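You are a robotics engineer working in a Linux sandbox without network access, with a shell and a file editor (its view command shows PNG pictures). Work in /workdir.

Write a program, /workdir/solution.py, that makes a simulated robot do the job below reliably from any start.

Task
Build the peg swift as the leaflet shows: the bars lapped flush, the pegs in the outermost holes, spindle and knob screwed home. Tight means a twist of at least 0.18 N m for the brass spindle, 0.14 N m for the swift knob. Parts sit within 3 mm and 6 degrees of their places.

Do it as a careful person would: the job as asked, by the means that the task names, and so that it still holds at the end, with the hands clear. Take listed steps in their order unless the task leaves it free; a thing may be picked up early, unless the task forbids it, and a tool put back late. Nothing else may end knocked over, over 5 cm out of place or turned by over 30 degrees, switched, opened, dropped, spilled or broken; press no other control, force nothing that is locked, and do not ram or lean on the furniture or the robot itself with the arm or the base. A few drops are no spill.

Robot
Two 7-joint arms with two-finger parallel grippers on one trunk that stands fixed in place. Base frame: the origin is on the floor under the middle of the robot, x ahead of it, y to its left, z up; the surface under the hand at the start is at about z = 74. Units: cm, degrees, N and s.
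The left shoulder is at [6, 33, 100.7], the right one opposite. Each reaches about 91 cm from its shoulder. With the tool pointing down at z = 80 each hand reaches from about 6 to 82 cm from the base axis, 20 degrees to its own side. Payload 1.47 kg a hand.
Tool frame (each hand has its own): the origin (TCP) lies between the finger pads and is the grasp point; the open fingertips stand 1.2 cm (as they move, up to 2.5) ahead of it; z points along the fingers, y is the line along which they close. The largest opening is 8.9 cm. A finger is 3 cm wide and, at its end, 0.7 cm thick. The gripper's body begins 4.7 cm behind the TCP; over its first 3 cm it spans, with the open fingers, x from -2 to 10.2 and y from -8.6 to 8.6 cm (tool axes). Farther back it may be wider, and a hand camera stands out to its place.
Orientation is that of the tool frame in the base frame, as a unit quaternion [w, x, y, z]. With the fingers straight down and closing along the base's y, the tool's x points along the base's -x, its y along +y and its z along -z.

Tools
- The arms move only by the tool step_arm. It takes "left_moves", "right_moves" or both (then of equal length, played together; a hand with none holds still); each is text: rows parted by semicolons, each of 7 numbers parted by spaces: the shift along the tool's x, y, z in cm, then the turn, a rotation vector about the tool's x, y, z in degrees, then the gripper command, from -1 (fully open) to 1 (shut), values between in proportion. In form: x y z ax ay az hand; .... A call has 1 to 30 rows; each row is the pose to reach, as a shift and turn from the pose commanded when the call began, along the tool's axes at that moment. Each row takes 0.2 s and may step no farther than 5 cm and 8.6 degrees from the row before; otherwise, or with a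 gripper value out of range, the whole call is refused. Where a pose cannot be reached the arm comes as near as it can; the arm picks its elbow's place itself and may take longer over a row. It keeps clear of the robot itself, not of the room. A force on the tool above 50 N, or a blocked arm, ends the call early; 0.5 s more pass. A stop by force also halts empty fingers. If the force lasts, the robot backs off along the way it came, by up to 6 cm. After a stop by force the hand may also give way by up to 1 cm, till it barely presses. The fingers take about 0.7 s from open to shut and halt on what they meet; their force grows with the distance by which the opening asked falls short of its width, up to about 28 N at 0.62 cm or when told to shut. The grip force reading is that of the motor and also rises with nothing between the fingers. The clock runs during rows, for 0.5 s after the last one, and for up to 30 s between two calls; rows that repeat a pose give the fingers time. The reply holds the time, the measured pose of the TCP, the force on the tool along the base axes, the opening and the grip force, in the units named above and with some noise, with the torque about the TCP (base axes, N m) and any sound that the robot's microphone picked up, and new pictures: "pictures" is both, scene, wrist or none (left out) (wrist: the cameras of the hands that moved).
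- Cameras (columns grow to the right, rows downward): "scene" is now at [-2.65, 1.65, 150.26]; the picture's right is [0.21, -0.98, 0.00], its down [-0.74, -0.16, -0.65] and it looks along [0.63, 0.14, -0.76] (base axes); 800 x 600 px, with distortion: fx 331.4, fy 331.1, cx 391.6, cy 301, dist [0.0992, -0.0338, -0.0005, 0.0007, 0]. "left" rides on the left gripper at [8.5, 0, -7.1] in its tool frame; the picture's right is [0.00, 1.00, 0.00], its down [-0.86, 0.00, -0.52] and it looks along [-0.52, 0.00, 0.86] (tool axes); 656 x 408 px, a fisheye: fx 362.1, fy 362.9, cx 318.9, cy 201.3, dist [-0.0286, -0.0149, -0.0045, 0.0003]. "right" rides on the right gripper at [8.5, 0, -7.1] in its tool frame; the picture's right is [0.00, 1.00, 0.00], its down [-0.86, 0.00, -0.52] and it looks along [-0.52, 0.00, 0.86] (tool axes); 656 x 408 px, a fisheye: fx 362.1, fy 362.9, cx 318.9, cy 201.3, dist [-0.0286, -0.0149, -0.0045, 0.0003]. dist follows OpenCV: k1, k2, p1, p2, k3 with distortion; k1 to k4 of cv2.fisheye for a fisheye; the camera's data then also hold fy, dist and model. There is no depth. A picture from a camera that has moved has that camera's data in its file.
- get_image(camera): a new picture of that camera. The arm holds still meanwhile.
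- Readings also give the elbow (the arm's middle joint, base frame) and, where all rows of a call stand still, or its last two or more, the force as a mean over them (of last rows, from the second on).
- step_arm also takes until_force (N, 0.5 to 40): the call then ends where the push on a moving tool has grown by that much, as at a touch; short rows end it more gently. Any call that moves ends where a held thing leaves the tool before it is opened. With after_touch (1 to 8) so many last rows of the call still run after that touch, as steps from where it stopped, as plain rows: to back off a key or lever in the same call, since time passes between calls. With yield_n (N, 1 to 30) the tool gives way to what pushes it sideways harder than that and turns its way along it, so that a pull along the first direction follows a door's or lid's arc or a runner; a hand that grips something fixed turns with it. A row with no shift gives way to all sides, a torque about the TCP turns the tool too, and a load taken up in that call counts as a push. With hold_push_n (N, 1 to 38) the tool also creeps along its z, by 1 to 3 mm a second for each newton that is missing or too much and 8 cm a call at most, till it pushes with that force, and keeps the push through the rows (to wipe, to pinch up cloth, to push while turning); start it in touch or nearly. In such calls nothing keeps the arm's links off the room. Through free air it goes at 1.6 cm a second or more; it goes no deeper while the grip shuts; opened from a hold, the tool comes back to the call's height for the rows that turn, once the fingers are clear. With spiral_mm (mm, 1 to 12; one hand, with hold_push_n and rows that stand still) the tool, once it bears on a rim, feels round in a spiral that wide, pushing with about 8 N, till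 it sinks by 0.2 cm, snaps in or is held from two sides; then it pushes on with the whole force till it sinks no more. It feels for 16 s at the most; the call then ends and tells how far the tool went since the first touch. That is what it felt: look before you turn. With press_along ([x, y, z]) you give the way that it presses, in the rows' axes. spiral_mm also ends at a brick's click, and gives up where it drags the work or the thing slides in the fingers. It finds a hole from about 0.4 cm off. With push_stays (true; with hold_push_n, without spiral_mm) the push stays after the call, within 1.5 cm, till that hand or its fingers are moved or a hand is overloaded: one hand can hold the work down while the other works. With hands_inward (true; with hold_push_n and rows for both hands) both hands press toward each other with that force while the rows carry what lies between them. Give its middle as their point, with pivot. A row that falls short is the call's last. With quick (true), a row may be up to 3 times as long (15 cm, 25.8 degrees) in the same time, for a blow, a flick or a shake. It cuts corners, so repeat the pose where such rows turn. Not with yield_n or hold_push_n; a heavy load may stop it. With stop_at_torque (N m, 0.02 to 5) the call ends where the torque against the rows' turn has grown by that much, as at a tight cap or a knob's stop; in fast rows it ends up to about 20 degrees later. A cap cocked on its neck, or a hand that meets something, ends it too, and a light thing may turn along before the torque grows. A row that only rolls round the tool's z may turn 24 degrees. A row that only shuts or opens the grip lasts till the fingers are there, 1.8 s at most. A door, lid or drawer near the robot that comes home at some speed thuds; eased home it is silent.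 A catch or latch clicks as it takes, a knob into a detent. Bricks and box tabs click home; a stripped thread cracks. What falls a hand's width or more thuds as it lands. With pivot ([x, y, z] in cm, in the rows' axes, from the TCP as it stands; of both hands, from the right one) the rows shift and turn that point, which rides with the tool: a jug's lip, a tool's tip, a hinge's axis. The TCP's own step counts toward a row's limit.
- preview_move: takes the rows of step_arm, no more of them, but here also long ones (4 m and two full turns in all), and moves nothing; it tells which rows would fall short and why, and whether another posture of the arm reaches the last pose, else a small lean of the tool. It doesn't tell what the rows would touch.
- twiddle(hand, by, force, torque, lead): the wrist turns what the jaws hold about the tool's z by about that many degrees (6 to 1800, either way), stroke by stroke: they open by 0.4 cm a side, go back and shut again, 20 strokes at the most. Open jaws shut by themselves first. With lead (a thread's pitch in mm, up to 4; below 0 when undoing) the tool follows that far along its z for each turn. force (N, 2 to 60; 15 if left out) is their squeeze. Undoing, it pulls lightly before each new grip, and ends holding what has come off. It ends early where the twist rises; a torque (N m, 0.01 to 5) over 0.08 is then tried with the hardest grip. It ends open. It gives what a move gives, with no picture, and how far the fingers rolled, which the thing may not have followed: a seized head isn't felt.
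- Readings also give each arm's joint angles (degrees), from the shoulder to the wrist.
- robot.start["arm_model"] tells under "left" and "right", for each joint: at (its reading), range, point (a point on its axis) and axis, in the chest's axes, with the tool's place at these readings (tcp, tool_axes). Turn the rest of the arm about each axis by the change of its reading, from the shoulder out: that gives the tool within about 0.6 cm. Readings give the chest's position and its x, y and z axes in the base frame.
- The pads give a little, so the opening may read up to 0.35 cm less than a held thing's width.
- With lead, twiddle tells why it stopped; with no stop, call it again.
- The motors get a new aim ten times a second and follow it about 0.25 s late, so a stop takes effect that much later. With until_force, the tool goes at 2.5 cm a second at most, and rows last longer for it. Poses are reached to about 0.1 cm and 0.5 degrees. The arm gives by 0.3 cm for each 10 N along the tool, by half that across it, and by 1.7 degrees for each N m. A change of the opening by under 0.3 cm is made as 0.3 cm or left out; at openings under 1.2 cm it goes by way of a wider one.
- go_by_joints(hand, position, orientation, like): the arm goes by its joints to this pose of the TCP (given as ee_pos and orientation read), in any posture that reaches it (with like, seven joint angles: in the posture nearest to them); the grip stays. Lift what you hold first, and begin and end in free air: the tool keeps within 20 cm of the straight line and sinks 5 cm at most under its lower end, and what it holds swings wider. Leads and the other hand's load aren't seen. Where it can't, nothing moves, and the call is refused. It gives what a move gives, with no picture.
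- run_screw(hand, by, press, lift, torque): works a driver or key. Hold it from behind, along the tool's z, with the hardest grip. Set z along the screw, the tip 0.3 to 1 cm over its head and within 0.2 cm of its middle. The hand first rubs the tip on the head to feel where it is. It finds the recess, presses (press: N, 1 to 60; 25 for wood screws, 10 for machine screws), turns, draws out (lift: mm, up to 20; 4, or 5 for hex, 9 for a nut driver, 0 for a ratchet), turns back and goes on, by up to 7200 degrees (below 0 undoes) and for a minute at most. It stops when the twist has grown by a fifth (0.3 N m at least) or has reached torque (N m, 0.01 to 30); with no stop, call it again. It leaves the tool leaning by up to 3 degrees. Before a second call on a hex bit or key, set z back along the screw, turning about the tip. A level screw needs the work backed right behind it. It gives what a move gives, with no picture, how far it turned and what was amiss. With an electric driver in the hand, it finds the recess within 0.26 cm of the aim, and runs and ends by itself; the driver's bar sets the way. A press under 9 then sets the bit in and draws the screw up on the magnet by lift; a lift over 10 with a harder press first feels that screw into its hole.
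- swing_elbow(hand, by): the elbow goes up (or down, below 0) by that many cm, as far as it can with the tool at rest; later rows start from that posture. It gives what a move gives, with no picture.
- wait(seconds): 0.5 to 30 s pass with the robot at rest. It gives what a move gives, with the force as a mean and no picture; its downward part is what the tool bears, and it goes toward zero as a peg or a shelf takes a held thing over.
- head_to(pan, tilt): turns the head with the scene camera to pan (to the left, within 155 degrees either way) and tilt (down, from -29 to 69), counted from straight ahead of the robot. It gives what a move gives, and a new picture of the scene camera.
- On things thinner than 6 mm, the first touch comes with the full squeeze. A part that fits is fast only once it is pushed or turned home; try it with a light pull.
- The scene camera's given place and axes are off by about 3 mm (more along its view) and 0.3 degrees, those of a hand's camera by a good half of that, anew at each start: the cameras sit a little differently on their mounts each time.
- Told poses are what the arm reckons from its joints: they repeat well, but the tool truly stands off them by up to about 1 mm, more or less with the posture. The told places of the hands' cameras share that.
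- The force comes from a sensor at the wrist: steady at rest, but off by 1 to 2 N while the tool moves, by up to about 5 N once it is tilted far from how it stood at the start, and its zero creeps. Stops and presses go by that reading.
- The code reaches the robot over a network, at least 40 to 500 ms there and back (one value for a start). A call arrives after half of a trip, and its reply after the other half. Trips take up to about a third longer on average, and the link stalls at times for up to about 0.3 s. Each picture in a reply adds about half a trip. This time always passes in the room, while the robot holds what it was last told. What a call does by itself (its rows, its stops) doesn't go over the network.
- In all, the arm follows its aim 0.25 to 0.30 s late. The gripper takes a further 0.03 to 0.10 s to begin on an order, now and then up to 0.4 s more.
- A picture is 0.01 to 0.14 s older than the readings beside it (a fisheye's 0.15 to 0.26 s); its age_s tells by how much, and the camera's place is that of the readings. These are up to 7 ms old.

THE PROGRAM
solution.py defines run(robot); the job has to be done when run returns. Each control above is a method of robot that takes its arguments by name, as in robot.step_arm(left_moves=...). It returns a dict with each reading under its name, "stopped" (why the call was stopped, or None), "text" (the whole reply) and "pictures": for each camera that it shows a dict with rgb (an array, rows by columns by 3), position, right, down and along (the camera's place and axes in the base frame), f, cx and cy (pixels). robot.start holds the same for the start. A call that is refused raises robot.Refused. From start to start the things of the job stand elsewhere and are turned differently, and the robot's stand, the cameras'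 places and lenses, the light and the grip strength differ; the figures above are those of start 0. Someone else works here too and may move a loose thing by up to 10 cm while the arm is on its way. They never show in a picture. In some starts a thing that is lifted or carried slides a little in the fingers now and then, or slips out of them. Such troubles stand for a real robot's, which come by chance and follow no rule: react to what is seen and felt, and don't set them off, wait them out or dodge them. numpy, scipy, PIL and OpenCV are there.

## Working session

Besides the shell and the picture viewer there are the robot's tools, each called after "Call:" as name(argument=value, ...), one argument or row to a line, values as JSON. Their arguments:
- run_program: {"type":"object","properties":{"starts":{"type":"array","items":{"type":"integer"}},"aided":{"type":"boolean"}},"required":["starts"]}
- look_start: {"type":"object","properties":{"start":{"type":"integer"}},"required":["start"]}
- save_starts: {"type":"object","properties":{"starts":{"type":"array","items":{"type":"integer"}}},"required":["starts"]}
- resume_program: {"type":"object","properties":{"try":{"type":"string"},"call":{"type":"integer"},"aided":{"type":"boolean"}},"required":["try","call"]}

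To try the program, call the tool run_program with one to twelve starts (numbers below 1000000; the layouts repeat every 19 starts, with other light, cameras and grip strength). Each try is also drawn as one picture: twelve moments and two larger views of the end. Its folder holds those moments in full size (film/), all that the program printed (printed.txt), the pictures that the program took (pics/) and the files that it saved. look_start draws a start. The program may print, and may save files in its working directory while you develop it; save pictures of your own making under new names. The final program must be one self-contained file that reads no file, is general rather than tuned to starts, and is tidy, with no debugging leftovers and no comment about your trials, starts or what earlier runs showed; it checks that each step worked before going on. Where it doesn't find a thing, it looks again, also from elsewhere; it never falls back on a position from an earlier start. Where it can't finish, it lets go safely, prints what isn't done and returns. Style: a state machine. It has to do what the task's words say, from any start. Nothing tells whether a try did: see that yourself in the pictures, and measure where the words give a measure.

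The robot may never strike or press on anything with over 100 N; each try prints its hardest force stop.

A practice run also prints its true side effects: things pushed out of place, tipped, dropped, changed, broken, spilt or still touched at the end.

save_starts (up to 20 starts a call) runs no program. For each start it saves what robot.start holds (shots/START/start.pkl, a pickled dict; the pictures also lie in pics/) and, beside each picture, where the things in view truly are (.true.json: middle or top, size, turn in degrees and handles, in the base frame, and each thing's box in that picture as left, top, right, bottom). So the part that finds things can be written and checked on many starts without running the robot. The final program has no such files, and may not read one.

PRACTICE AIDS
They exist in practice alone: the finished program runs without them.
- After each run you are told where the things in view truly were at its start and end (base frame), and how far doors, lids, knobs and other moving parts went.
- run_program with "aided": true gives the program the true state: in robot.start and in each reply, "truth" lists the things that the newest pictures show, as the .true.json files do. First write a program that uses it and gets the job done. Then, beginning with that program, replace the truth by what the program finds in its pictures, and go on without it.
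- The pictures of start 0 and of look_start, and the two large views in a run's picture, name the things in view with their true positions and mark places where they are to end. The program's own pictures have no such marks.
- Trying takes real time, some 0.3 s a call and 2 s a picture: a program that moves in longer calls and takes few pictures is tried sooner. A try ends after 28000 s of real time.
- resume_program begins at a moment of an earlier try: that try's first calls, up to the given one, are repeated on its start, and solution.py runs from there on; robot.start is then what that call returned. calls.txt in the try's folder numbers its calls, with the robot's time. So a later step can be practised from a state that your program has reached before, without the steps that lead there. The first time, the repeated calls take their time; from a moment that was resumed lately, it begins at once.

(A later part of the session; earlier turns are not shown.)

```bash
cd /workdir && cat dev/src/35_survey.py dev/src/40_hand.py
```

```text
# ---------------------------------------------------------------- surveying the table

class TopView:
    """A picture laid flat on a level plane, as tints against the colour of the table top."""

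    CELL = 0.25
    CORNER = np.array([28.0, -90.0])
    GRID = np.moveaxis(np.indices((360, 760)), 0, -1) * CELL + CORNER
    MIDDLE = (np.abs(GRID - (65, 5)) < (18, 55)).all(-1)

    def __init__(self, picture, z):
        self.picture, self.z = picture, z
        pixels = picture.project(np.dstack([self.GRID, np.full(self.GRID.shape[:2], z)]))
        self.open = picture.shows(pixels).astype(np.float32)
        tints = self.tints_at(pixels)
        self.table_tint = np.median(tints[(self.open > 0) & self.MIDDLE], 0)
        tints -= self.table_tint
        self.bare = self.open * (np.abs(tints) < (0.55, 0.08, 0.1)).all(-1)
        shading = cv2.blur(tints * self.bare[..., None], (81, 81)) / (cv2.blur(self.bare, (81, 81))[..., None] + 1e-3)
        self.tints = tints - shading

    def tints_at(self, pixels):
        red, green, blue = np.moveaxis(np.log(self.picture.sample(pixels) + 8), -1, 0)
        return np.stack([(red + green + blue) / 3, red - green, green - blue], -1)

    @staticmethod
    def likeness(tints, tint, spread):
        return np.exp(-0.5 * (((tints - tint) / spread) ** 4).sum(-1)).astype(np.float32)

    def like(self, tint, spread=(0.35, 0.12, 0.17)):
        """How much each cell looks like a tint, from 0 to 1; a closed cell might."""
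        return np.where(self.open > 0, self.likeness(self.tints, tint, spread), np.float32(0.2))

    def on_level(self, place, z):
        """Where the line of sight through a place of this view meets another level."""
        eye = self.picture.camera.at
        return eye + (at_height(place, self.z) - eye) * (z - eye[2]) / (self.z - eye[2])

    def cover(self, points):
        """Closes the cells that a convex solid hides or takes up."""
        eye = self.picture.camera.at
        points = points[points[:, 2] < eye[2] - 3]
        flat = eye + (points - eye) * (self.z - eye[2]) / (points[:, 2:] - eye[2])
        hull = cv2.convexHull(((flat[:, :2] - self.CORNER) / self.CELL).round().astype(np.int32)[:, ::-1].copy())
        cv2.fillConvexPoly(self.open, hull, 0)
        cv2.polylines(self.open, [hull], True, 0, 3)

    def table_top(self):
        """The places of all bare table top that hangs together with the middle of the view."""
        solid = cv2.morphologyEx(self.bare.astype(np.uint8), cv2.MORPH_OPEN, np.ones((9, 9), np.uint8))
        patches = cv2.connectedComponents(solid)[1]
        return self.GRID[np.isin(patches, patches[self.MIDDLE & (solid > 0)])]

    def match(self, likeness, inside, size, yaws, allowed):
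        """The score, place and yaw at which a footprint best covers alike cells with unlike cells round it.

        inside(x, y) is the depth within the footprint, below zero outside; allowed marks where it may lie.
        """
        rows, columns = (np.flatnonzero(allowed.any(axis)) for axis in (1, 0))
        half = round(size / self.CELL)
        window = tuple(slice(max(cells[0] - half, 0), cells[-1] + half + 1) for cells in (rows, columns))
        offsets = (np.moveaxis(np.indices((2 * half + 1,) * 2), 0, -1) - half) * self.CELL
        best = (-1.0, None, None)
        for yaw in yaws:
            depth = inside(*np.moveaxis(offsets @ turn(UP, yaw)[:2, :2], -1, 0))
            core, ring = np.clip(depth / self.CELL + 0.5, 0, 1), (depth < -0.5) & (depth > -1.7)
            kernel = (core / core.sum() - 0.6 * ring / ring.sum()).astype(np.float32)
            scores = cv2.filter2D(likeness[window], -1, kernel, borderType=cv2.BORDER_CONSTANT) * allowed[window]
            cell = np.unravel_index(scores.argmax(), scores.shape)
            if scores[cell] > best[0]:
                best = (float(scores[cell]), self.GRID[window][cell], float(yaw))
        return best

    def near(self, point, distance):
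        return np.linalg.norm(self.GRID - point[:2], axis=-1) < distance

    def notch_score(self, bar, pose):
        """How plainly the steps of an upward notch show across a bar's top."""
        xs = np.arange(-9, 9.01, 0.2)
        points = pose.to_parent(lattice(xs, np.linspace(-0.4, 0.4, 7) * bar.width, (bar.top,)))
        light = self.tints_at(self.picture.project(points))[:, 0].reshape(len(xs), -1)
        steps = np.abs(light[4:] - light[:-4])[:, (0, 1, -2, -1)].mean(1)
        return steps[np.abs(xs[2:-2]) < 3.2].mean() - np.median(steps)

    def pin_score(self, pose):
        """How plainly the end of the steel pin shows if the spindle lies at this pose."""
        pin = pose.to_parent(lattice((0,), (-1, 0, 1), np.arange(3.9, 5.3, 0.25)))
        left, middle, right = self.tints_at(self.picture.project(pin)).sum(1).reshape(3, -1)
        return (middle - np.maximum(left, right)).clip(0, 0.4).mean()

    def peg_score(self, seat):
        """How much the picture looks like a peg standing on a seat, from 0 to 1."""
        shafts = seat + lattice((-0.5, 0, 0.5), np.linspace(-0.7, 0.7, 5), np.linspace(4, 8.5, 10)).reshape(-1, 10, 3)
        tints = self.tints_at(self.picture.project(shafts)) - self.table_tint
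        return self.likeness(tints, Peg.tint, (0.45, 0.12, 0.12)).mean(1).max()


def oblong(length, width):
    return lambda x, y: np.minimum(length / 2 - np.abs(x), width / 2 - np.abs(y))


def crossed(length, width):
    return lambda x, y: np.maximum(oblong(length, width)(x, y), oblong(length, width)(y, x))


def disc(radius):
    return lambda x, y: radius - np.hypot(x, y)


class Bench:
    """What is known about the table and the things on it."""

    LEAST_SCORE = 0.3

    def __init__(self, table_z):
        self.table_z = table_z
        self.table_edges = None
        self.planned_site = None
        self.rack_yaw = None
        self.lower_foot = Thing("lower foot", LOWER_FOOT, 1.0, 0.0, 0.0)
        self.upper_foot = Thing("upper foot", UPPER_FOOT, 2.5, 0.0, 0.0)
        self.spindle = Thing("spindle", Spindle(), 5.75, 4.0, 3.65)
        self.washer = Thing("washer", Washer(), 9.6, 5.17, 5.17)
        self.lower_arm = Thing("lower arm", LOWER_ARM, 9.6, 6.2, 6.2)
        self.upper_arm = Thing("upper arm", UPPER_ARM, 9.6, 6.2, 6.2)
        self.knob = Thing("knob", Knob(), 9.7, 8.9, 8.27)
        self.pegs = [Thing(f"{nth} peg", Peg(), 9.9, 7.98, 7.98) for nth in ("first", "second", "third", "fourth")]
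        self.rack = Thing("peg block", Rack())
        self.leaflet = Thing("leaflet", Leaflet())
        self.feet, self.arms = [self.lower_foot, self.upper_foot], [self.lower_arm, self.upper_arm]
        self.parts = [*self.feet, self.spindle, self.washer, *self.arms, self.knob]
        self.things = [*self.parts, *self.pegs, self.rack, self.leaflet]

    @property
    def site(self):
        """The pose of the swift's lower foot, planned or real."""
        return self.lower_foot.pose if self.lower_foot.built else self.planned_site

    @property
    def swift(self):
        return [thing for thing in self.things if thing.built]

    @property
    def top_bars(self):
        return [arm for arm in self.arms if arm.built] or [foot for foot in self.feet if foot.built]

    def known(self, *left_out):
        return [thing for thing in self.things if thing.pose is not None and thing not in left_out]

    def missing(self):
        return [thing for thing in self.things if thing.pose is None]

    def obstacles(self, *left_out):
        return np.concatenate([thing.points for thing in self.known(*left_out)])

    def depth_on_table(self, points):
        """How far points lie inside the table's edge."""
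        return -(points[..., :2] @ self.table_edges[:, :2].T + self.table_edges[:, 2]).max(-1)

    def resting(self, shape, place, yaw):
        return Pose.level(at_height(place, self.table_z), yaw) @ shape.resting

    def settle(self, thing):
        """Levels the pose of a stray that is nearly level; a part that rests on the bare table is no longer astray."""
        origin = (thing.pose @ thing.shape.resting.inverse()).at
        for floor in (origin[2], self.table_z):
            level = Pose.level(at_height(origin, floor), thing.pose.yaw) @ thing.shape.resting
            if np.abs(level.to_parent(thing.shape.skin) - thing.points).max() < 0.5:
                thing.pose, thing.astray = level, floor != self.table_z or thing in self.pegs

    def shift_all(self, shift):
        for thing in self.known():
            thing.pose = thing.pose.shifted(shift)

    def move_swift(self, shift, degrees):
        centre = self.site.at
        for thing in self.swift:
            thing.pose = thing.pose.turned(degrees, centre).shifted(at_height(shift, 0))

    def turn_rotor(self, degrees):
        for thing in self.arms + self.pegs:
            if thing.built:
                thing.pose = thing.pose.turned(degrees, self.site.at)

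    def move_top_bars(self, shift, degrees):
        """The rest of the swift goes along with its topmost bars, but the feet do not turn with the arms."""
        self.move_swift(shift, 0 if self.lower_arm.built else degrees)
        self.turn_rotor(degrees)

    @contextlib.contextmanager
    def supposing(self):
        """Within this, poses may be changed for the sake of planning."""
        poses = [thing.pose for thing in self.things]
        try:
            yield
        finally:
            for thing, pose in zip(self.things, poses):
                thing.pose = pose

    def free_holes(self):
        """The bearings of the outermost holes that have no peg yet."""
        taken = [bearing(peg.pose.at - self.site.at) for peg in self.pegs if peg.built]
        return [end for end in self.lower_arm.pose.yaw + np.arange(0, 360, 90)
                if all(abs(wrap(end - other)) > 45 for other in taken)]

    def hole(self, end):
        return at_height(self.site.at + PEG_RADIUS * heading(end), self.lower_arm.pose.at[2] + LOWER_ARM.top)

    def survey(self, picture):
        """Finds the loose things anew in a picture of the whole table; what is known of strays is kept."""
        view = TopView(picture, self.table_z + 1.0)
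        if self.table_edges is None:
            self.table_edges = spatial.ConvexHull(view.table_top()).equations
        for thing in self.known(*self.swift):
            if not thing.astray:
                thing.last_pose, thing.pose = thing.pose, None
        if self.swift:
            self.follow_swift(view)
        self.find_missing(view)

    def follow_swift(self, view):
        """Notices if the begun swift has been pushed elsewhere."""
        old = self.site
        footprint = (crossed if self.upper_foot.built else oblong)(28.4, 4.6)
        score, place, yaw = view.match(view.like(FOOT_TINT), footprint, 17, old.yaw + np.arange(-42, 43, 2),
                                       view.near(old.at, 14))
        if score > self.LEAST_SCORE and (flat_distance(old.at[:2], place) > 2 or abs(yaw - old.yaw) > 6):
            self.move_swift(place - old.at[:2], yaw - old.yaw)

    def find_missing(self, view):
        """Looks for the things whose place is not known, the large ones first."""
        for thing in self.known():
            view.cover(thing.points)
        on_table = self.depth_on_table(view.GRID) > 1.0
        for things, finder in (([self.leaflet], self.find_leaflet), ([self.rack], self.find_rack),
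                               (self.pegs, self.find_pegs), (self.arms, self.find_bars), (self.feet, self.find_bars),
                               ([self.washer], self.find_disc), ([self.spindle], self.find_spindle),
                               ([self.knob], self.find_disc)):
            missing = [thing for thing in things if thing.pose is None]
            if missing:
                finder(view, missing, on_table)
            for thing in missing:
                if thing.pose is not None:
                    view.cover(thing.points)

    def find_leaflet(self, view, things, allowed):
        paper = view.like(Leaflet.tint, (0.3, 0.08, 0.1))
        score, place, yaw = view.match(paper, lambda x, y: np.where(x < 2, np.minimum(x + 1, 21 - np.abs(y)), -9), 24,
                                       np.arange(-45, 46, 1.5), allowed)
        if score > 0.5:
            things[0].pose = self.resting(things[0].shape, place, yaw)

    def find_rack(self, view, _things, allowed):
        wood = np.maximum(view.like(Rack.tint, (0.4, 0.14, 0.14)), 0.5 * view.like(Peg.tint, (0.3, 0.1, 0.1)))
        score, place, yaw = view.match(wood, oblong(17.6, 12.6), 13, np.arange(0, 180, 2), allowed)
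        if score > self.LEAST_SCORE:
            poses = [self.resting(self.rack.shape, place, yaw + flip) for flip in (0, 180)]
            if self.rack_yaw is None:
                self.rack_yaw = max(poses, key=lambda pose: sum(map(view.peg_score, pose.to_parent(Rack.seats)))).yaw
            self.rack.pose = min(poses, key=lambda pose: abs(wrap(pose.yaw - self.rack_yaw)))

    def find_pegs(self, view, pegs, allowed):
        for peg in sorted(pegs, key=lambda peg: peg.astray):
            if peg.astray:
                score, place, yaw = view.match(view.like(Peg.tint, (0.45, 0.14, 0.14)), oblong(10.4, 2), 8, range(0, 180, 6), allowed)
                peg.pose = self.resting(peg.shape, place, yaw) if score > self.LEAST_SCORE else None
            elif self.rack.pose:
                peg.pose = Pose(self.rack.pose.to_parent(Rack.seats[self.pegs.index(peg)]))
            if peg.pose:
                view.cover(peg.points)

    def find_bars(self, view, bars, allowed):
        shape, found = bars[0].shape, []
        footprint, size = oblong(shape.length + 0.3, shape.width + 0.6), shape.length / 2 + 3
        for _ in bars:
            wood = view.like(shape.tint)
            score, place, yaw = view.match(wood, footprint, size, np.arange(0, 180, 3), allowed)
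            if score > self.LEAST_SCORE:
                _, place, yaw = view.match(wood, footprint, size, yaw + np.arange(-2, 2.1, 0.5), view.near(place, 2))
                found.append(self.resting(shape, place, yaw))
                view.cover(found[-1].to_parent(shape.skin))
        if len(found) == len(bars):
            for bar, pose in zip(bars, sorted(found, key=lambda pose: -view.notch_score(shape, pose))):
                bar.pose = pose

    def find_disc(self, view, things, allowed):
        shape = things[0].shape
        score, place, _ = view.match(view.like(shape.tint, (0.45, 0.1, 0.12)), disc(shape.width / 2), 4, (0,), allowed)
        if score > self.LEAST_SCORE:
            things[0].pose = self.resting(shape, view.on_level(place, self.table_z + shape.box[1, 2] / 2), 0)

    def find_spindle(self, view, things, allowed):
        shape = things[0].shape
        score, place, _ = view.match(view.like(shape.tint, (0.9, 0.16, 0.4)), disc(1.6), 4, (0,), allowed)
        if score > self.LEAST_SCORE:
            place = view.on_level(place, self.table_z + shape.resting.at[2])
            last = things[0].last_pose
            if last and not things[0].astray and flat_distance(last.at, place) < 1.2:
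                things[0].pose = last
            else:
                things[0].pose = max((self.resting(shape, place, yaw) for yaw in range(0, 360, 4)), key=view.pin_score)


# ---------------------------------------------------------------- moving a hand

class Setback(Exception):
    """A step did not go as planned; the state machine looks again and retries."""


class Rig:
    """The robot with its latest readings."""

    def __init__(self, robot):
        self.robot = robot
        self.readings = dict(robot.start)

    def call(self, control, **arguments):
        try:
            reply = getattr(self.robot, control)(**arguments)
        except self.robot.Refused as refusal:
            raise Setback(f"the robot refused {control}: {refusal}") from refusal
        self.readings.update(reply)
        return reply


class Hand:
    """One arm with its gripper and its camera."""

    PARKED = np.array([-47.0, -35.0, 0.0, 143.0, 0.0, 72.0, -98.0])
    WIDEST = 8.9

    def __init__(self, rig, name):
        self.rig, self.name = rig, name
        start = rig.robot.start
        self.chain = Chain(start["arm_model"][name], Pose(np.array(start["chest position"]), np.array(start["chest axes"]).T))
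        self.mount = None
        self.asked_opening = self.WIDEST

    def reading(self, what):
        return np.array(self.rig.readings[f"{self.name}_{what}"], float)

    @property
    def pose(self):
        return Pose(self.reading("ee_pos"), Rotation.from_quat(np.roll(self.reading("orientation"), -1)).as_matrix())

    @property
    def joints(self):
        return self.reading("joint angles")

    @property
    def opening(self):
        return float(self.reading("grip_width"))

    def steady(self, what):
        """The upward part of a force or a torque, as a mean over some readings at rest."""
        return np.mean([self.rig.call("wait", seconds=0.5)[f"{self.name}_{what}"][2] for _ in range(3)])

    def rows(self, poses, start):
        grip = 1 - 2 * self.asked_opening / self.WIDEST
        rows = [(*start.to_local(pose.at), *rotvec(start.axes.T @ pose.axes), grip) for pose in poses]
        return {f"{self.name}_moves": ";".join(" ".join(f"{value:.4f}" for value in row) for row in rows)}

    def play(self, poses, **options):
        """Runs through poses, one a row. Returns why the robot stopped early, or None."""
        for first in range(0, len(poses), 30):
            start = poses[first - 1] if first else self.pose
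            stopped = self.rig.call("step_arm", **self.rows(poses[first:first + 30], start), **options)["stopped"]
            if stopped:
                return stopped
        return None

    def follow(self, poses, **options):
        stopped = self.play(between(self.pose, poses[0]) + poses[1:], **options)
        if stopped or np.linalg.norm(self.pose.at - poses[-1].at) > 1.5:
            raise Setback(f"the {self.name} hand did not get through: {stopped or 'out of reach'}")

    def move(self, pose, step=3.0, **options):
        self.follow(between(self.pose, pose, step), **options)

    def servo(self, pose, point=np.zeros(3), tolerance=0.05):
        """Moves to a pose and corrects till a point of the tool frame stands where it should."""
        self.follow(between(self.pose, pose, 2.0, 5.0) + [pose])
        for _ in range(4):
            miss = pose.to_parent(point) - self.pose.to_parent(point)
            if np.linalg.norm(miss) < tolerance:
                break
            self.play([self.pose.shifted(0.7 * miss)] * 2)

    def feel(self, shift, step=0.1, force=3.0):
        """Moves by a shift till the tool meets something. A stop counts only if a second try gets no farther."""
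        goal, zero = self.pose.shifted(shift), self.reading("contact_force")
        for attempt in range(5):
            before = self.pose.at
            stopped = self.play(between(self.pose, goal, step), until_force=force)
            if not stopped or (attempt and np.linalg.norm(self.pose.at - before) < 0.15):
                break
        return bool(stopped) or (zero - self.reading("contact_force")) @ unit(shift) > force

    def wiggle(self, radius):
        """Rubs round in a spiral under a light downward push, so that a load which rests on a rim slips in."""
        start, radii = self.pose, radius * np.r_[np.linspace(0.3, 1, 14), np.ones(11), 0.6, 0.3, 0, 0]
        self.play([start.shifted(size * heading(30 * row)) for row, size in enumerate(radii)],
                  hold_push_n=3, press_along=(-UP @ start.axes).tolist())

    def open_to(self, opening):
        self.asked_opening = opening
        self.play([self.pose])

    def release(self, opening):
        self.open_to(opening)
        self.move(self.pose @ Pose(-4 * UP), step=1.0)

    def holds(self, shape):
        return self.asked_opening == 0 and -0.45 - shape.waist < self.opening - shape.width < 0.45

    def roll(self, degrees, step, still=0, **options):
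        """Turns about the tool's axis; above zero drives a screw in."""
        start, count = self.pose, math.ceil(abs(degrees) / step)
        poses = [start @ Pose.level(np.zeros(3), degrees * (row + 1) / count) for row in range(count)]
        return self.play(poses + poses[-1:] * still, **options)

    def room_to_roll(self, sense):
        return self.chain.limits[6, 1] - 20 - sense * self.chain.roll_sign * self.joints[6]

    def swing_to(self, joints):
        """Goes by the joints, through free air."""
        if np.abs(joints - self.joints).max() > 4:
            pose = self.chain.forward(joints)[0]
            stopped = self.rig.call("go_by_joints", hand=self.name, position=pose.at.tolist(), like=joints.tolist(),
                                    orientation=np.roll(Rotation.from_matrix(pose.axes).as_quat(), 1).tolist())["stopped"]
            if stopped:
                raise Setback(f"the {self.name} hand did not get through: {stopped}")

    def rise(self, z):
        if self.pose.at[2] < z - 1:
            self.play(between(self.pose, self.pose.shifted(2.5 * UP)))
            self.move(self.chain.raised(self.pose, z))

    def look(self):
        """A picture from the hand at rest, with its own fingers masked out."""
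        reply = self.rig.call("step_arm", **self.rows([self.pose], self.pose), pictures="wrist")
        picture = Picture(reply["pictures"][self.name])
        if self.mount is not None:
            picture.remount(self.mount)
        return picture.without([self.pose.to_parent(corners(box)) for box in finger_boxes(self.opening)])
```

```bash
cd /workdir && for s in 16 17 18 19; do echo "#### $s"; grep -n -E "==|While|DROPPED|Done|Not done" runs/035_start$s/verbose.txt | cut -c1-160 | head -80; done; cat dev/build.py; ls dev
```

```text
#### 16
1:== CALIBRATE at call 2
8:Done: finding the table and setting up the cameras.
9:== LOWER_FOOT at call 40
17:== LOWER_FOOT at call 66
22:   [85] DROPPED knob at [ 48.81 -21.49  79.86] row 7 of 9
23:While laying down the lower foot: the knob has slipped out.
24:== LOWER_FOOT at call 89
30:While laying down the lower foot: the knob is not where it was.
31:== LOWER_FOOT at call 107
37:While laying down the lower foot: the knob is not where it was.
38:== LOWER_FOOT at call 125
48:== LOWER_FOOT at call 162
61:Done: laying down the lower foot.
62:== UPPER_FOOT at call 202
73:Done: lapping the upper foot over it.
74:== SPINDLE at call 231
85:Done: standing the spindle in the feet.
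86:== TIGHTEN_SPINDLE at call 257
118:Done: screwing the spindle home.
119:== WASHER at call 319
124:   [336] DROPPED washer at [51.34 -1.1  85.09] row 16 of 17
125:While putting on the washer: the washer has slipped out.
126:== WASHER at call 340
138:Done: putting on the washer.
139:== LOWER_ARM at call 379
150:Done: putting on the lower arm.
151:== UPPER_ARM at call 409
162:Done: lapping the upper arm over it.
163:== KNOB at call 439
176:Done: starting the knob on its thread.
177:== TIGHTEN_KNOB at call 474
216:Done: screwing the knob home.
217:== PEGS at call 548
247:== PEGS at call 620
277:== PEGS at call 689
306:== PEGS at call 763
335:Done: setting the pegs in the outermost holes.
336:== ALIGN at call 837
342:== ALIGN at call 861
346:Done: turning the arms as the leaflet shows them.
#### 17
1:== CALIBRATE at call 2
8:Done: finding the table and setting up the cameras.
9:== LOWER_FOOT at call 40
16:== LOWER_FOOT at call 69
22:   [83] DROPPED knob at [53.36 -7.97 79.94] row 4 of 12
23:While laying down the lower foot: the knob has slipped out.
24:== LOWER_FOOT at call 87
35:== LOWER_FOOT at call 126
42:== LOWER_FOOT at call 153
47:   [172] DROPPED washer at [63.78 -3.44 79.99] row 10 of 16
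48:While laying down the lower foot: the washer has slipped out.
49:== LOWER_FOOT at call 176
52:While laying down the lower foot: the washer is in the way.
53:== LOWER_FOOT at call 187
56:While laying down the lower foot: the washer is in the way.
57:Not done: laying down the lower foot; lapping the upper foot over it; standing the spindle in the feet; screwing the spindle home; putting on the washer; put
#### 18
1:== CALIBRATE at call 2
8:Done: finding the table and setting up the cameras.
9:== LOWER_FOOT at call 40
16:== LOWER_FOOT at call 67
23:== LOWER_FOOT at call 94
27:While laying down the lower foot: the fingers met something at the lower foot.
28:== LOWER_FOOT at call 107
38:Done: laying down the lower foot.
39:== UPPER_FOOT at call 138
50:Done: lapping the upper foot over it.
51:== SPINDLE at call 173
58:== SPINDLE at call 200
63:   [216] DROPPED spindle at [ 54.96 -11.79  81.8 ] row 23 of 29
64:While standing the spindle in the feet: the spindle has slipped out.
65:== SPINDLE at call 220
71:While standing the spindle in the feet: the fingers missed the spindle.
72:== SPINDLE at call 247
81:== SPINDLE at call 285
92:Done: standing the spindle in the feet.
93:== TIGHTEN_SPINDLE at call 313
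120:Done: screwing the spindle home.
121:== WASHER at call 371
126:   [386] DROPPED washer at [52.57  0.46 85.04] row 7 of 15
127:While putting on the washer: the washer has slipped out.
128:== WASHER at call 390
140:Done: putting on the washer.
141:== LOWER_ARM at call 426
152:Done: putting on the lower arm.
153:== UPPER_ARM at call 453
164:Done: lapping the upper arm over it.
165:== KNOB at call 483
170:   [505] DROPPED knob at [56.24 -5.58 85.13] row 24 of 24
171:While starting the knob on its thread: the knob has slipped out.
172:== KNOB at call 509
182:== KNOB at call 537
192:== KNOB at call 568
224:While starting the knob on its thread: the knob is nowhere to be seen.
225:== KNOB at call 723
254:While starting the knob on its thread: the knob is nowhere to be seen.
255:== KNOB at call 868
280:== KNOB at call 986
312:While starting the knob on its thread: the knob is nowhere to be seen.
313:Not done: starting the knob on its thread; screwing the knob home; setting the pegs in the outermost holes; turning the arms as the leaflet shows them.
#### 19
1:== CALIBRATE at call 2
8:Done: finding the table and setting up the cameras.
9:== LOWER_FOOT at call 40
13:While laying down the lower foot: the fingers missed the washer.
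14:== LOWER_FOOT at call 55
22:== LOWER_FOOT at call 80
29:== LOWER_FOOT at call 104
36:== LOWER_FOOT at call 130
46:Done: laying down the lower foot.
47:== UPPER_FOOT at call 156
58:Done: lapping the upper foot over it.
59:== SPINDLE at call 186
70:Done: standing the spindle in the feet.
71:== TIGHTEN_SPINDLE at call 215
101:Done: screwing the spindle home.
102:== WASHER at call 274
113:Done: putting on the washer.
114:== LOWER_ARM at call 303
127:Done: putting on the lower arm.
128:== UPPER_ARM at call 335
139:Done: lapping the upper arm over it.
140:== KNOB at call 368
145:   [390] DROPPED knob at [ 54.85 -12.07  85.32] row 12 of 19
146:While starting the knob on its thread: the knob has slipped out.
147:== KNOB at call 394
153:While starting the knob on its thread: there is no way to take the knob.
154:== KNOB at call 412
157:While starting the knob on its thread: there is no way to take the knob.
158:== KNOB at call 420
161:While starting the knob on its thread: there is no way to take the knob.
162:Not done: starting the knob on its thread; screwing the knob home; setting the pegs in the outermost holes; turning the arms as the leaflet shows them.
"""build.py [final] | [stop=STATE] [resume=RUNDIR:CALL]"""
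import glob,sys,pickle,base64,zlib
a=dict(x.split('=') if '=' in x else (x,1) for x in sys.argv[1:])
s=''.join(open(f).read() for f in sorted(glob.glob('/workdir/dev/src/*.py')))
if 'final' not in a:
    r=None
    if 'resume' in a:
        L=[]
        for e in a['resume'].split(','):
            d,n=e.split(':'); st=pickle.load(open('/workdir/runs/'+d+'/dev.pkl','rb'))['states'][int(n)]
            n0,lg=pickle.load(open('/workdir/runs/'+d+'/log.pkl','rb')); L.append((lg[int(n)-n0-1][2]['clock'],int(n),*st)); print(L[-1][:3])
        r=base64.b64encode(zlib.compress(pickle.dumps(L))).decode()
    s+=open('/workdir/dev/tail.py').read()+'_RESUME=%r\n_STOP=%r\n_LIMIT=%s\n_SETBACKS=%s\n'%(r,a.get('stop'),a.get('limit',2200),a.get('setbacks',3))
if 'final' not in a: s+='_DROPS=%s\n_ODDS=dict(%s)\n_SEED=%s\n'%(a.get('drops',0),a.get('odds','').replace(':','='),a.get('seed',0))
compile(s,'solution.py','exec'); open('/workdir/solution.py','w').write(s); print(len(s.splitlines()),'lines')
benches.pkl
build.py
cam.py
devlog.py
ed.py
env.py
exp1.py
lg.py
lib0.py
m1.py
ov.py
sh.py
src
src_029
src_032
src_old
t_case.py
t_drag.py
t_plan.py
t_stray.py
t_survey.py
tail.py
```

```bash
cd /workdir && cat dev/tail.py 2>/dev/null || ls dev/*.py; cat dev/ov.py dev/env.py dev/lg.py
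```

```text
# ---- development only
import pickle as _pk, base64 as _b64, zlib as _zl, traceback as _tb, time as _tm, sys as _sys
np.set_printoptions(precision=2, suppress=True, linewidth=170)
_D = dict(log=[], n=0, pics=[], tag='', builder=None, fits=[], states={})
_vf = open('verbose.txt', 'w'); _print = print
def print(*a):
    t = ' '.join(map(str, a)); _vf.write(t + '\n'); _vf.flush()
    if not t.startswith(('   [', '==', 'Done')) or 'DROPPED' in t or 'leaflet shows' in t: _print(t[:130])
_oc = Rig.call
def _call(self, control, **kw):
    try: o = _oc(self, control, **kw)
    except Setback as e:
        _D['log'].append((control, kw, {'refused': str(e)})); raise
    _D['n'] += 1
    _D['log'].append((control, kw, {k: v for k, v in o.items() if k != 'pictures'}))
    _D['last'] = o.get('pictures')
    if o.get('clock', 0) > _LIMIT: raise KeyboardInterrupt
    if o.get('sound'): print('   [%d] SOUND' % _D['n'], o['sound'])
    if o.get('stopped') and 'changed by as much' not in o['stopped'] and 'torque grew' not in o['stopped']: print('   [%d] STOP' % _D['n'], o['stopped'][:150])
    return o
Rig.call = _call
def _state(b):
    return dict(table_z=b.bench.table_z, edges=b.bench.table_edges, site=b.bench.planned_site and tuple(b.bench.planned_site),
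                things=[(t.pose and tuple(t.pose), t.built) for t in b.bench.things], more=[(t.last_pose and tuple(t.last_pose), t.astray) for t in b.bench.things], rack_yaw=b.bench.rack_yaw, offset=b.sight.scene_offset.copy(),
                mounts=[h.mount for h in b.hands], asked=[h.asked_opening for h in b.hands],
                load=b.load and (b.bench.things.index(b.load.thing), tuple(b.load.held)))
def _keep(name, pic, hand=None):
    P = dict(_D['last'][name]); P['rgb'] = cv2.imencode('.jpg', np.asarray(P['rgb'])[..., ::-1], [cv2.IMWRITE_JPEG_QUALITY, 96, cv2.IMWRITE_JPEG_SAMPLING_FACTOR, cv2.IMWRITE_JPEG_SAMPLING_FACTOR_444])[1].tobytes()
    pic.number = _D['n']
    _D['pics'].append(dict(n=_D['n'], name=name, data=P, who=_sys._getframe(2).f_code.co_name, tag=_D['tag'], state=_state(_D['builder']),
                           tool=hand and tuple(hand.pose), opening=hand and hand.opening, mount=hand and hand.mount))
_ol = Hand.look
def _look(self):
    p = _ol(self); _keep(self.name, p, self); return p
Hand.look = _look
_os = Sight.scene
def _scene(self, *a):
    p = _os(self, *a); _keep('scene', p); return p
Sight.scene = _scene
def _note(pics, outline, pose, who, extra=''):
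    sh = fit(pics, outline, lambda v: pose.shifted(v), (1e-3,) * 3, (2,))[1]
    for pic in pics:
        uv = pic.project(placed(outline, pose, pic.camera.at)[:, 0])
        _D['fits'].append(dict(n=pic.number, who=who, uv=uv.astype(np.float32), ok=pic.shows(uv), share=sh, pose=tuple(pose)))
    print('   [%d] fit %s share %.2f' % (pic.number, who, sh), '->', pose.at, '%.1f' % pose.yaw, extra)
_olf = level_fit
def level_fit(pictures, outline, pose, *a):
    r = _olf(pictures, outline, pose, *a); f = _sys._getframe(1)
    while f.f_code.co_name == 'find_near': f = f.f_back
    if f.f_code.co_name != 'locate_bars': _note(pictures, outline, r[0], f.f_code.co_name)
    return r
_olb = Sight.locate_bars
def _lb(self, picture, bars):
    r = _olb(self, picture, bars); _note([self.uncovered(picture, bars, bars[0].pose.at[2] + bars[0].shape.top + .3)], lapped(bars), r, 'bars'); return r
Sight.locate_bars = _lb
_oih = Sight.in_hand
def _ih(picture, tool, shape, held):
    r = _oih(picture, tool, shape, held); _note([picture], shape.outline, tool @ r, 'in_hand', 'moved %s %s' % (r.at - held.at, rotvec(r.axes @ held.axes.T))); return r
Sight.in_hand = staticmethod(_ih)
_off = free_fit
def free_fit(pictures, outline, frame, *a):
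    r = _off(pictures, outline, frame, *a)
    if _sys._getframe(1).f_code.co_name != 'refit': _note(pictures, outline, frame @ r[0], 'STRAY', 'up %s' % (frame @ r[0]).axes[2])
    return r
_ocarry = Builder.carry
def _carry(self):
    load = self.load; rng = _D['rng']; key = load.thing.name.split()[-1]
    if _D['drops'] < _DROPS and _D.setdefault('dropped', []).count(load.thing.name) < 1 and rng.random() < _ODDS.get(key, 0):
        _D['drops'] += 1; _D['dropped'].append(load.thing.name); k = min(len(load.route), rng.integers(3, len(load.route) + 4))
        load.hand.move(load.hand.pose.shifted(2.5 * UP), step=0.6); poses = load.route[2:k]
        if poses[:-3]: load.hand.follow(poses[:-3])
        poses = between(load.hand.pose, poses[-3:][0]) + poses[-3:][1:] + poses[-1:] * 3
        name = load.hand.name + '_moves'; rows = load.hand.rows(poses, load.hand.pose)[name].split(';')
        rows[-4:] = [r.rsplit(' ', 1)[0] + ' %.3f' % (1 - 2 * (load.hand.opening + .35) / 8.9) for r in rows[-4:]]
        self.rig.call('step_arm', **{name: ';'.join(rows)}); load.hand.open_to(0)
        print('   [%d] DROPPED %s at %s row %d of %d' % (_D['n'], load.thing.name, load.pose.at, k, len(load.route)))
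        self.check_grip(); raise Setback('not dropped')
    _ocarry(self)
Builder.carry = _carry
def _wrap(cls, name, show):
    o = getattr(cls, name)
    def f(self, *a, **k):
        r = o(self, *a, **k); t = show(self, r, *a)
        if t: print('   [%d] %s %s' % (_D['n'], name, t))
        return r
    setattr(cls, name, f)
_wrap(Hand, 'feel', lambda s, r, *a: '%s %s tcp %s' % (s.name, r, s.pose.at) + (' load z %.2f' % (_D['builder'].load.pose.at[2] - _D['builder'].bench.table_z) if _D['builder'].load else ''))
_wrap(Builder, 'grip', lambda s, r, *a: '%s %s at %s yaw %.0f z %s open %.2f held %s goal %s' % (a[0].name, r.hand.name, a[0].pose.at, r.hand.pose.yaw, r.hand.pose.axes[:, 2], r.hand.opening, r.grasp.held.at, r.goal and (r.goal.at, r.goal.axes[2])))
_wrap(Planner, 'best_drag', lambda s, r, *a: r and str(r))
_wrap(Builder, 'stroke', lambda s, r, *a: r and 'TWIST %.3f push %d grip %.1f' % (r, a[2].push, a[0].reading('grasp_force')))
_wrap(Builder, 'touch_table', lambda s, r: '%.2f' % s.bench.table_z)
_wrap(Builder, 'lift_both', lambda s, r, *a: 'by %.2f %.2f L z %.2f %s R %s short %.2f' % (*a, s.left.pose.at[2], s.left.reading('mean force'), s.right.reading('mean force'), s.shortfall()))
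_wrap(Sight, 'is_seated', lambda s, r, *a: '%s %s rise %.2f' % (a[1].name, r, _D['fits'][-1]['pose'][0][2] - a[1].pose.at[2]))
_wrap(Hand, 'roll', lambda s, r, *a: a[0] > 0 and '%.0f M %.2f j7 %.0f z %.2f' % (a[0], s.reading('moment')[2], s.joints[6], s.pose.at[2] - _D['builder'].bench.table_z))
_wrap(Hand, 'wiggle', lambda s, r, *a: '%.2f short %.2f F %s' % (a[0], _D['builder'].shortfall(), s.reading('contact_force')))
_wrap(Builder, 'survey', lambda s, r: 't %.0f cpu %.0f missing %s' % (s.rig.readings['clock'], _tm.process_time(), [t.name for t in s.bench.missing()]))
_osv = Builder.survey
def _survey(self):
    self.park(*self.hands)
    if _sys._getframe(1).f_code.co_name == 'advance':
        st = _sys._getframe(1).f_locals['state']; _D['tag'] = st.name
        _D['states'][_D['n']] = (st.name, _state(self)); print('== %s at call %d' % (st.name, _D['n']))
        if st.name == _STOP: raise KeyboardInterrupt
    _osv(self)
Builder.survey = _survey
def run(robot):
    m = Machine(robot); b = _D['builder'] = m.builder; first = State.CALIBRATE
    if _RESUME:
        _, _D['n'], name, s = min(_pk.loads(_zl.decompress(_b64.b64decode(_RESUME))), key=lambda e: abs(e[0] - robot.start['clock'])); first = State[name]
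        b.bench.table_z, b.bench.table_edges, b.sight.scene_offset = s['table_z'], s['edges'], s['offset']
        b.bench.planned_site = s['site'] and Pose(*s['site'])
        for t, (p, built) in zip(b.bench.things, s['things']): t.pose, t.built = p and Pose(*p), built
        for t, (p, a) in zip(b.bench.things, s.get('more', ())): t.last_pose, t.astray = p and Pose(*p), a
        b.bench.rack_yaw = s.get('rack_yaw', b.bench.rack.pose and b.bench.rack.pose.yaw)
        for h, mo, a in zip(b.hands, s['mounts'], s['asked']): h.mount, h.asked_opening = mo, a
    _D['drops'] = 0; _D['rng'] = np.random.default_rng(int(abs(robot.start['left_ee_pos'][0] * 100 + robot.start['right_ee_pos'][2] * 1e4)) + _SEED)
    n0 = _D['n']; Machine.MOST_SETBACKS = _SETBACKS
    try: m.run(first)
    except KeyboardInterrupt: print('stopped on purpose')
    except Exception: _tb.print_exc(file=_sys.stdout)
    finally:
        _pk.dump((n0, _D['log']), open('log.pkl', 'wb')); _pk.dump({k: _D[k] for k in ('pics', 'fits', 'states')}, open('dev.pkl', 'wb'))
    robot.head_to(pan=8, tilt=48)
"""ov.py RUN [n n ...|who=substr] : overlays of the fits"""
import sys,pickle,glob,cv2,numpy as np
sys.path.insert(0,'/workdir/dev')
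from cam import mont
def load(run): return pickle.load(open(sorted(glob.glob('/workdir/runs/'+run+'*/dev.pkl'),key=len)[0],'rb'))
def img(p): return cv2.imdecode(np.frombuffer(p['data']['rgb'],np.uint8),1)[...,::-1]
def tile(D,p,sel=None,crop=(656,408),scale=1):
    im=(255*(img(p)/255)**.75).astype(np.uint8); fs={}
    for f in D['fits']:
        if f['n']==p['n'] and (not sel or sel in f['who']) and (f['who'] not in fs or f['share']>fs[f['who']]['share']): fs[f['who']]=f
    c=np.median(np.concatenate([f['uv'][f['ok']] for f in fs.values()]),0) if fs and any(f['ok'].any() for f in fs.values()) else np.array(im.shape[1::-1])/2
    x0=int(np.clip(c[0]-crop[0]/2,0,im.shape[1]-crop[0])); y0=int(np.clip(c[1]-crop[1]/2,0,im.shape[0]-crop[1]))
    im=cv2.resize(im[y0:y0+crop[1],x0:x0+crop[0]],None,fx=scale,fy=scale,interpolation=cv2.INTER_CUBIC)
    for k,f in enumerate(fs.values()):
        for q,ok in zip(f['uv'],f['ok']): cv2.circle(im,tuple(np.round(((q-(x0,y0)+.5)*scale-.5)*16).astype(int).tolist()),10,[(0,255,0),(0,255,255),(255,0,255)][k%3] if ok else (255,0,0),-1,cv2.LINE_AA,4)
    return im,'%d %s '%(p['n'],p['who'])+' '.join('%.2f'%f['share'] for f in fs.values())
if __name__=='__main__':
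    a=dict(x.split('=') for x in sys.argv[1:] if '=' in x); ims=[];lab=[];D=None
    for x in sys.argv[1:]:
        if '=' in x: continue
        if x.startswith('r'): D=load(x[1:]); continue
        for p in D['pics']:
            if str(p['n'])==x or p['who']==x:
                z=float(a.get('z',1)); crop=(int(656/z),int(408/z)) if p['name']!='scene' or z>1 else (800,600)
                if 'w' in a: crop=(int(int(a['w'])/z),)*2
                i,l=tile(D,p,a.get('fit'),crop,z); ims.append(i); lab.append(l)
    mont(ims,int(a.get('c',3)),'/tmp/a.png',lab)
import glob,pickle,json,types,sys,os,time
import numpy as np
np.set_printoptions(precision=2,suppress=True,linewidth=170)
_src=''.join(open(f).read() for f in sorted(glob.glob('/workdir/dev/src/*.py')))
open('/tmp/_all.py','w').write(_src)
exec(compile(_src,'/tmp/_all.py','exec'))
sys.path.insert(0,'/workdir/dev')
from cam import mont,save
MOUNT8={'left':np.array([0.182,-0.008,-0.072,-0.088,0.112,-0.005]),'right':np.array([0.206,-0.115,0.433,-0.266,-0.156,-0.173])}
def snapload(path,mount=None,fingers=True):
    P,h=pickle.load(open(path,'rb'))
    pic=Picture(P)
    if h is None: return pic
    if mount is None: mount=h.get('mount')
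    if mount is not None: pic.remount(mount)
    pic.tool=Pose(h['tcp'],h['tool']); pic.opening=h['opening']
    if fingers: pic=pic.without([pic.tool.to_parent(corners(b)) for b in finger_boxes(h['opening'])])
    return pic
def u8(pic,flip=False):
    i=np.clip(pic.rgb,0,255).astype(np.uint8); return i[::-1,::-1].copy() if flip else i
def draw(pic,items,scale=1,crop=None,gamma=.75):
    im=(255*(np.clip(pic.rgb,0,255)/255)**gamma).astype(np.uint8)
    im[pic.clear==0]=(im[pic.clear==0]*.6+(40,0,40)).astype(np.uint8)
    uv=np.concatenate([pic.project(placed(o,p,pic.camera.at)[:,0] if callable(o) else p.to_parent(o)) for o,p in items])
    x0=y0=0
    if crop:
        c=np.median(uv,0); x0=int(np.clip(c[0]-crop[0]/2,0,im.shape[1]-crop[0])); y0=int(np.clip(c[1]-crop[1]/2,0,im.shape[0]-crop[1])); im=im[y0:y0+crop[1],x0:x0+crop[0]]
    im=cv2.resize(im,None,fx=scale,fy=scale,interpolation=cv2.INTER_CUBIC)
    for p,ok in zip(uv,pic.shows(uv)):
        cv2.circle(im,tuple(np.round(((p-(x0,y0)+.5)*scale-.5)*16).astype(int).tolist()),12,(0,255,0) if ok else (255,0,0),-1,cv2.LINE_AA,4)
    return im
def scene(i): return snapload(f'/workdir/runs/{"006" if i<10 else "007"}_start{i}/s1.pkl')
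def startof(i): return pickle.load(open(f'/workdir/shots/{i}/start.pkl','rb'))
def overlay(pic,b,scale=2):
    im=(255*(np.clip(pic.rgb,0,255)/255)**.75).astype(np.uint8); im=cv2.resize(im,None,fx=scale,fy=scale,interpolation=cv2.INTER_CUBIC); al=[]
    for t in b.known():
        uv=(pic.project(t.points)+.5)*scale-.5; al.append(uv)
        cv2.polylines(im,[cv2.convexHull((uv*8).astype(np.int32))],True,(255,0,0) if 'lower' in t.name else (0,255,0),1,cv2.LINE_AA,3)
    al=np.concatenate(al); lo=np.maximum(al.min(0)-20,0).astype(int); hi=(al.max(0)+20).astype(int)
    return im[max(lo[1],hi[1]-200*scale):hi[1],lo[0]:hi[0]]
_RUNS={}
def run_(r):
    if r not in _RUNS: _RUNS[r]=pickle.load(open(sorted(glob.glob('/workdir/runs/'+r+'*/dev.pkl'),key=len)[0],'rb'))
    return _RUNS[r]
def bench_of(s):
    b=Bench(s['table_z']); b.table_edges=s['edges']; b.planned_site=s['site'] and Pose(*s['site'])
    for t,(p,built) in zip(b.things,s['things']): t.pose,t.built=p and Pose(*p),built
    for t,(p,a) in zip(b.things,s.get('more',())): t.last_pose,t.astray=p and Pose(*p),a
    b.rack_yaw=s.get('rack_yaw')
    return b
def shot(r,n):
    """picture, bench before it"""
    p=[q for q in run_(r)['pics'] if q['n']==n][0]; d=dict(p['data']); d['rgb']=cv2.imdecode(np.frombuffer(d['rgb'],np.uint8),1)[...,::-1].copy()
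    pic=Picture(d); s=p['state']; b=bench_of(s); pic.raw=d['rgb']
    if p['name']=='scene': pic.camera=pic.told.shifted(s['offset'])
    else:
        if p['mount'] is not None: pic.remount(p['mount'])
        tool=Pose(*p['tool']); pic=pic.without([tool.to_parent(corners(x)) for x in finger_boxes(p['opening'])]); pic.tool=tool; pic.opening=p['opening']
        if s['load']: pic.thing=b.things[s['load'][0]]; pic.held=Pose(*s['load'][1])
    pic.who=p['who']; pic.tag=p['tag']; pic.number=n
    return pic,b
def shots(r,who): return [q['n'] for q in run_(r)['pics'] if q['who']==who]
def dimfit(items,model,d0,sd,reaches=(6,4,2,2,2)):
    """items: (pictures, pose, spread of x y z yaw); model(eye,d,d0) keeps its sample count for a given eye and d0"""
    d=np.array(d0,float); nd=len(d); v=np.r_[d,np.zeros(4*len(items))]; v0=v.copy(); sp=np.r_[sd,np.concatenate([i[2] for i in items])]
    po=lambda v,k:items[k][1].shifted(v[nd+4*k:nd+4*k+3]).turned(v[nd+4*k+3])
    for r in reaches:
        E=[]
        for k,(pics,_,_) in enumerate(items):
            for p in pics:
                eye=po(v,k).to_local(p.camera.at); S=model(eye,v[:nd],d0); W=placed(lambda e:S.copy(),po(v,k),p.camera.at)
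                n,pts,px,nr=find_edges(p,W,r); idx=[int(np.argmin(np.abs(W[:,0]-q).sum(1))) for q in pts]; E.append((k,p,eye,idx,px,nr,n))
        def ms(v): return [((p.project(po(v,k).to_parent(model(eye,v[:nd],d0)[idx,0]))-px)*nr).sum(1) for k,p,eye,idx,px,nr,n in E]
        def c(v):
            m=np.concatenate(ms(v)); s=.25*r; return np.r_[np.sign(m)*s*np.sqrt(np.log1p((m/s)**2)),.5*(v-v0)/sp]
        v=optimize.least_squares(c,v,x_scale=sp,max_nfev=20).x
    print('dims',np.round(v[:nd],3).tolist()); print('shares',np.array([(np.abs(m)<1).sum()/e[-1] for m,e in zip(ms(v),E)])); print(v[nd:].reshape(-1,4).T)
    return v[:nd],[po(v,k) for k in range(len(items))]
def fitpose(r,n,who):
    f=max([f for f in run_(r)['fits'] if f['n']==n and who in f['who']],key=lambda f:f['share']); return Pose(*f['pose'])
def gather(R,name,tags):
    """(kind, run, n, pic, pose) of a thing: lying, shut, held (first look), built"""
    out=[]
    for r in R:
        fresh=False
        for q in run_(r)['pics']:
            if q['name']=='scene' or q['who'] not in('take','check_load','built_in','screw_home'): continue
            p,b=shot(r,q['n']); n=q['n']
            if q['who']=='take' and not hasattr(p,'thing'):
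                po=fitpose(r,n,'locate'); t=min(b.known(),key=lambda t:np.linalg.norm(t.pose.at-po.at))
                if name in t.name and max(f['share'] for f in run_(r)['fits'] if f['n']==n)>.4: out.append(('lying',r,n,p,po))
            elif hasattr(p,'thing'):
                if name in p.thing.name and (q['who']=='take' or fresh): out.append(('shut' if q['who']=='take' else 'held',r,n,p,p.tool@p.held))
                fresh=q['who']=='take'
            elif q['tag'] in tags and any(f['n']==n and 'rise_of' in f['who'] for f in run_(r)['fits']): out.append((q['who'],r,n,p,fitpose(r,n,'rise_of')))
    return out
import pickle,sys,numpy as np
np.set_printoptions(precision=2,suppress=True,linewidth=200)
st,log=pickle.load(open(sys.argv[1]+'/log.pkl','rb'))
a=int(sys.argv[2]) if len(sys.argv)>2 else 0; b=int(sys.argv[3]) if len(sys.argv)>3 else 10**6
n=st if isinstance(st,int) else 0
for name,kw,o in log:
    if 'refused' not in o: n+=1
    if not a<=n<=b: continue
    h='left' if 'left_moves' in kw or kw.get('hand')=='left' or kw.get('camera')=='left' else 'right'
    opt={k:v for k,v in kw.items() if not k.endswith('moves') and k not in('orientation','like')}
    rows=len(kw.get(h+'_moves','').split(';'))
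    if 'refused' in o: print(n,name,'REFUSED',o['refused'][:200]); continue
    if h+'_ee_pos' not in o: print(n,name,opt); continue
    print(n,name[:4],h[0],rows,opt,'t%.1f'%o['clock'],np.array(o[h+'_ee_pos']),np.array(o[h+'_contact_force']),np.array(o[h+'_moment']),o[h+'_grip_width'],o[h+'_grasp_force'],(o['stopped'] or '')[:70],o.get('sound',''))
```

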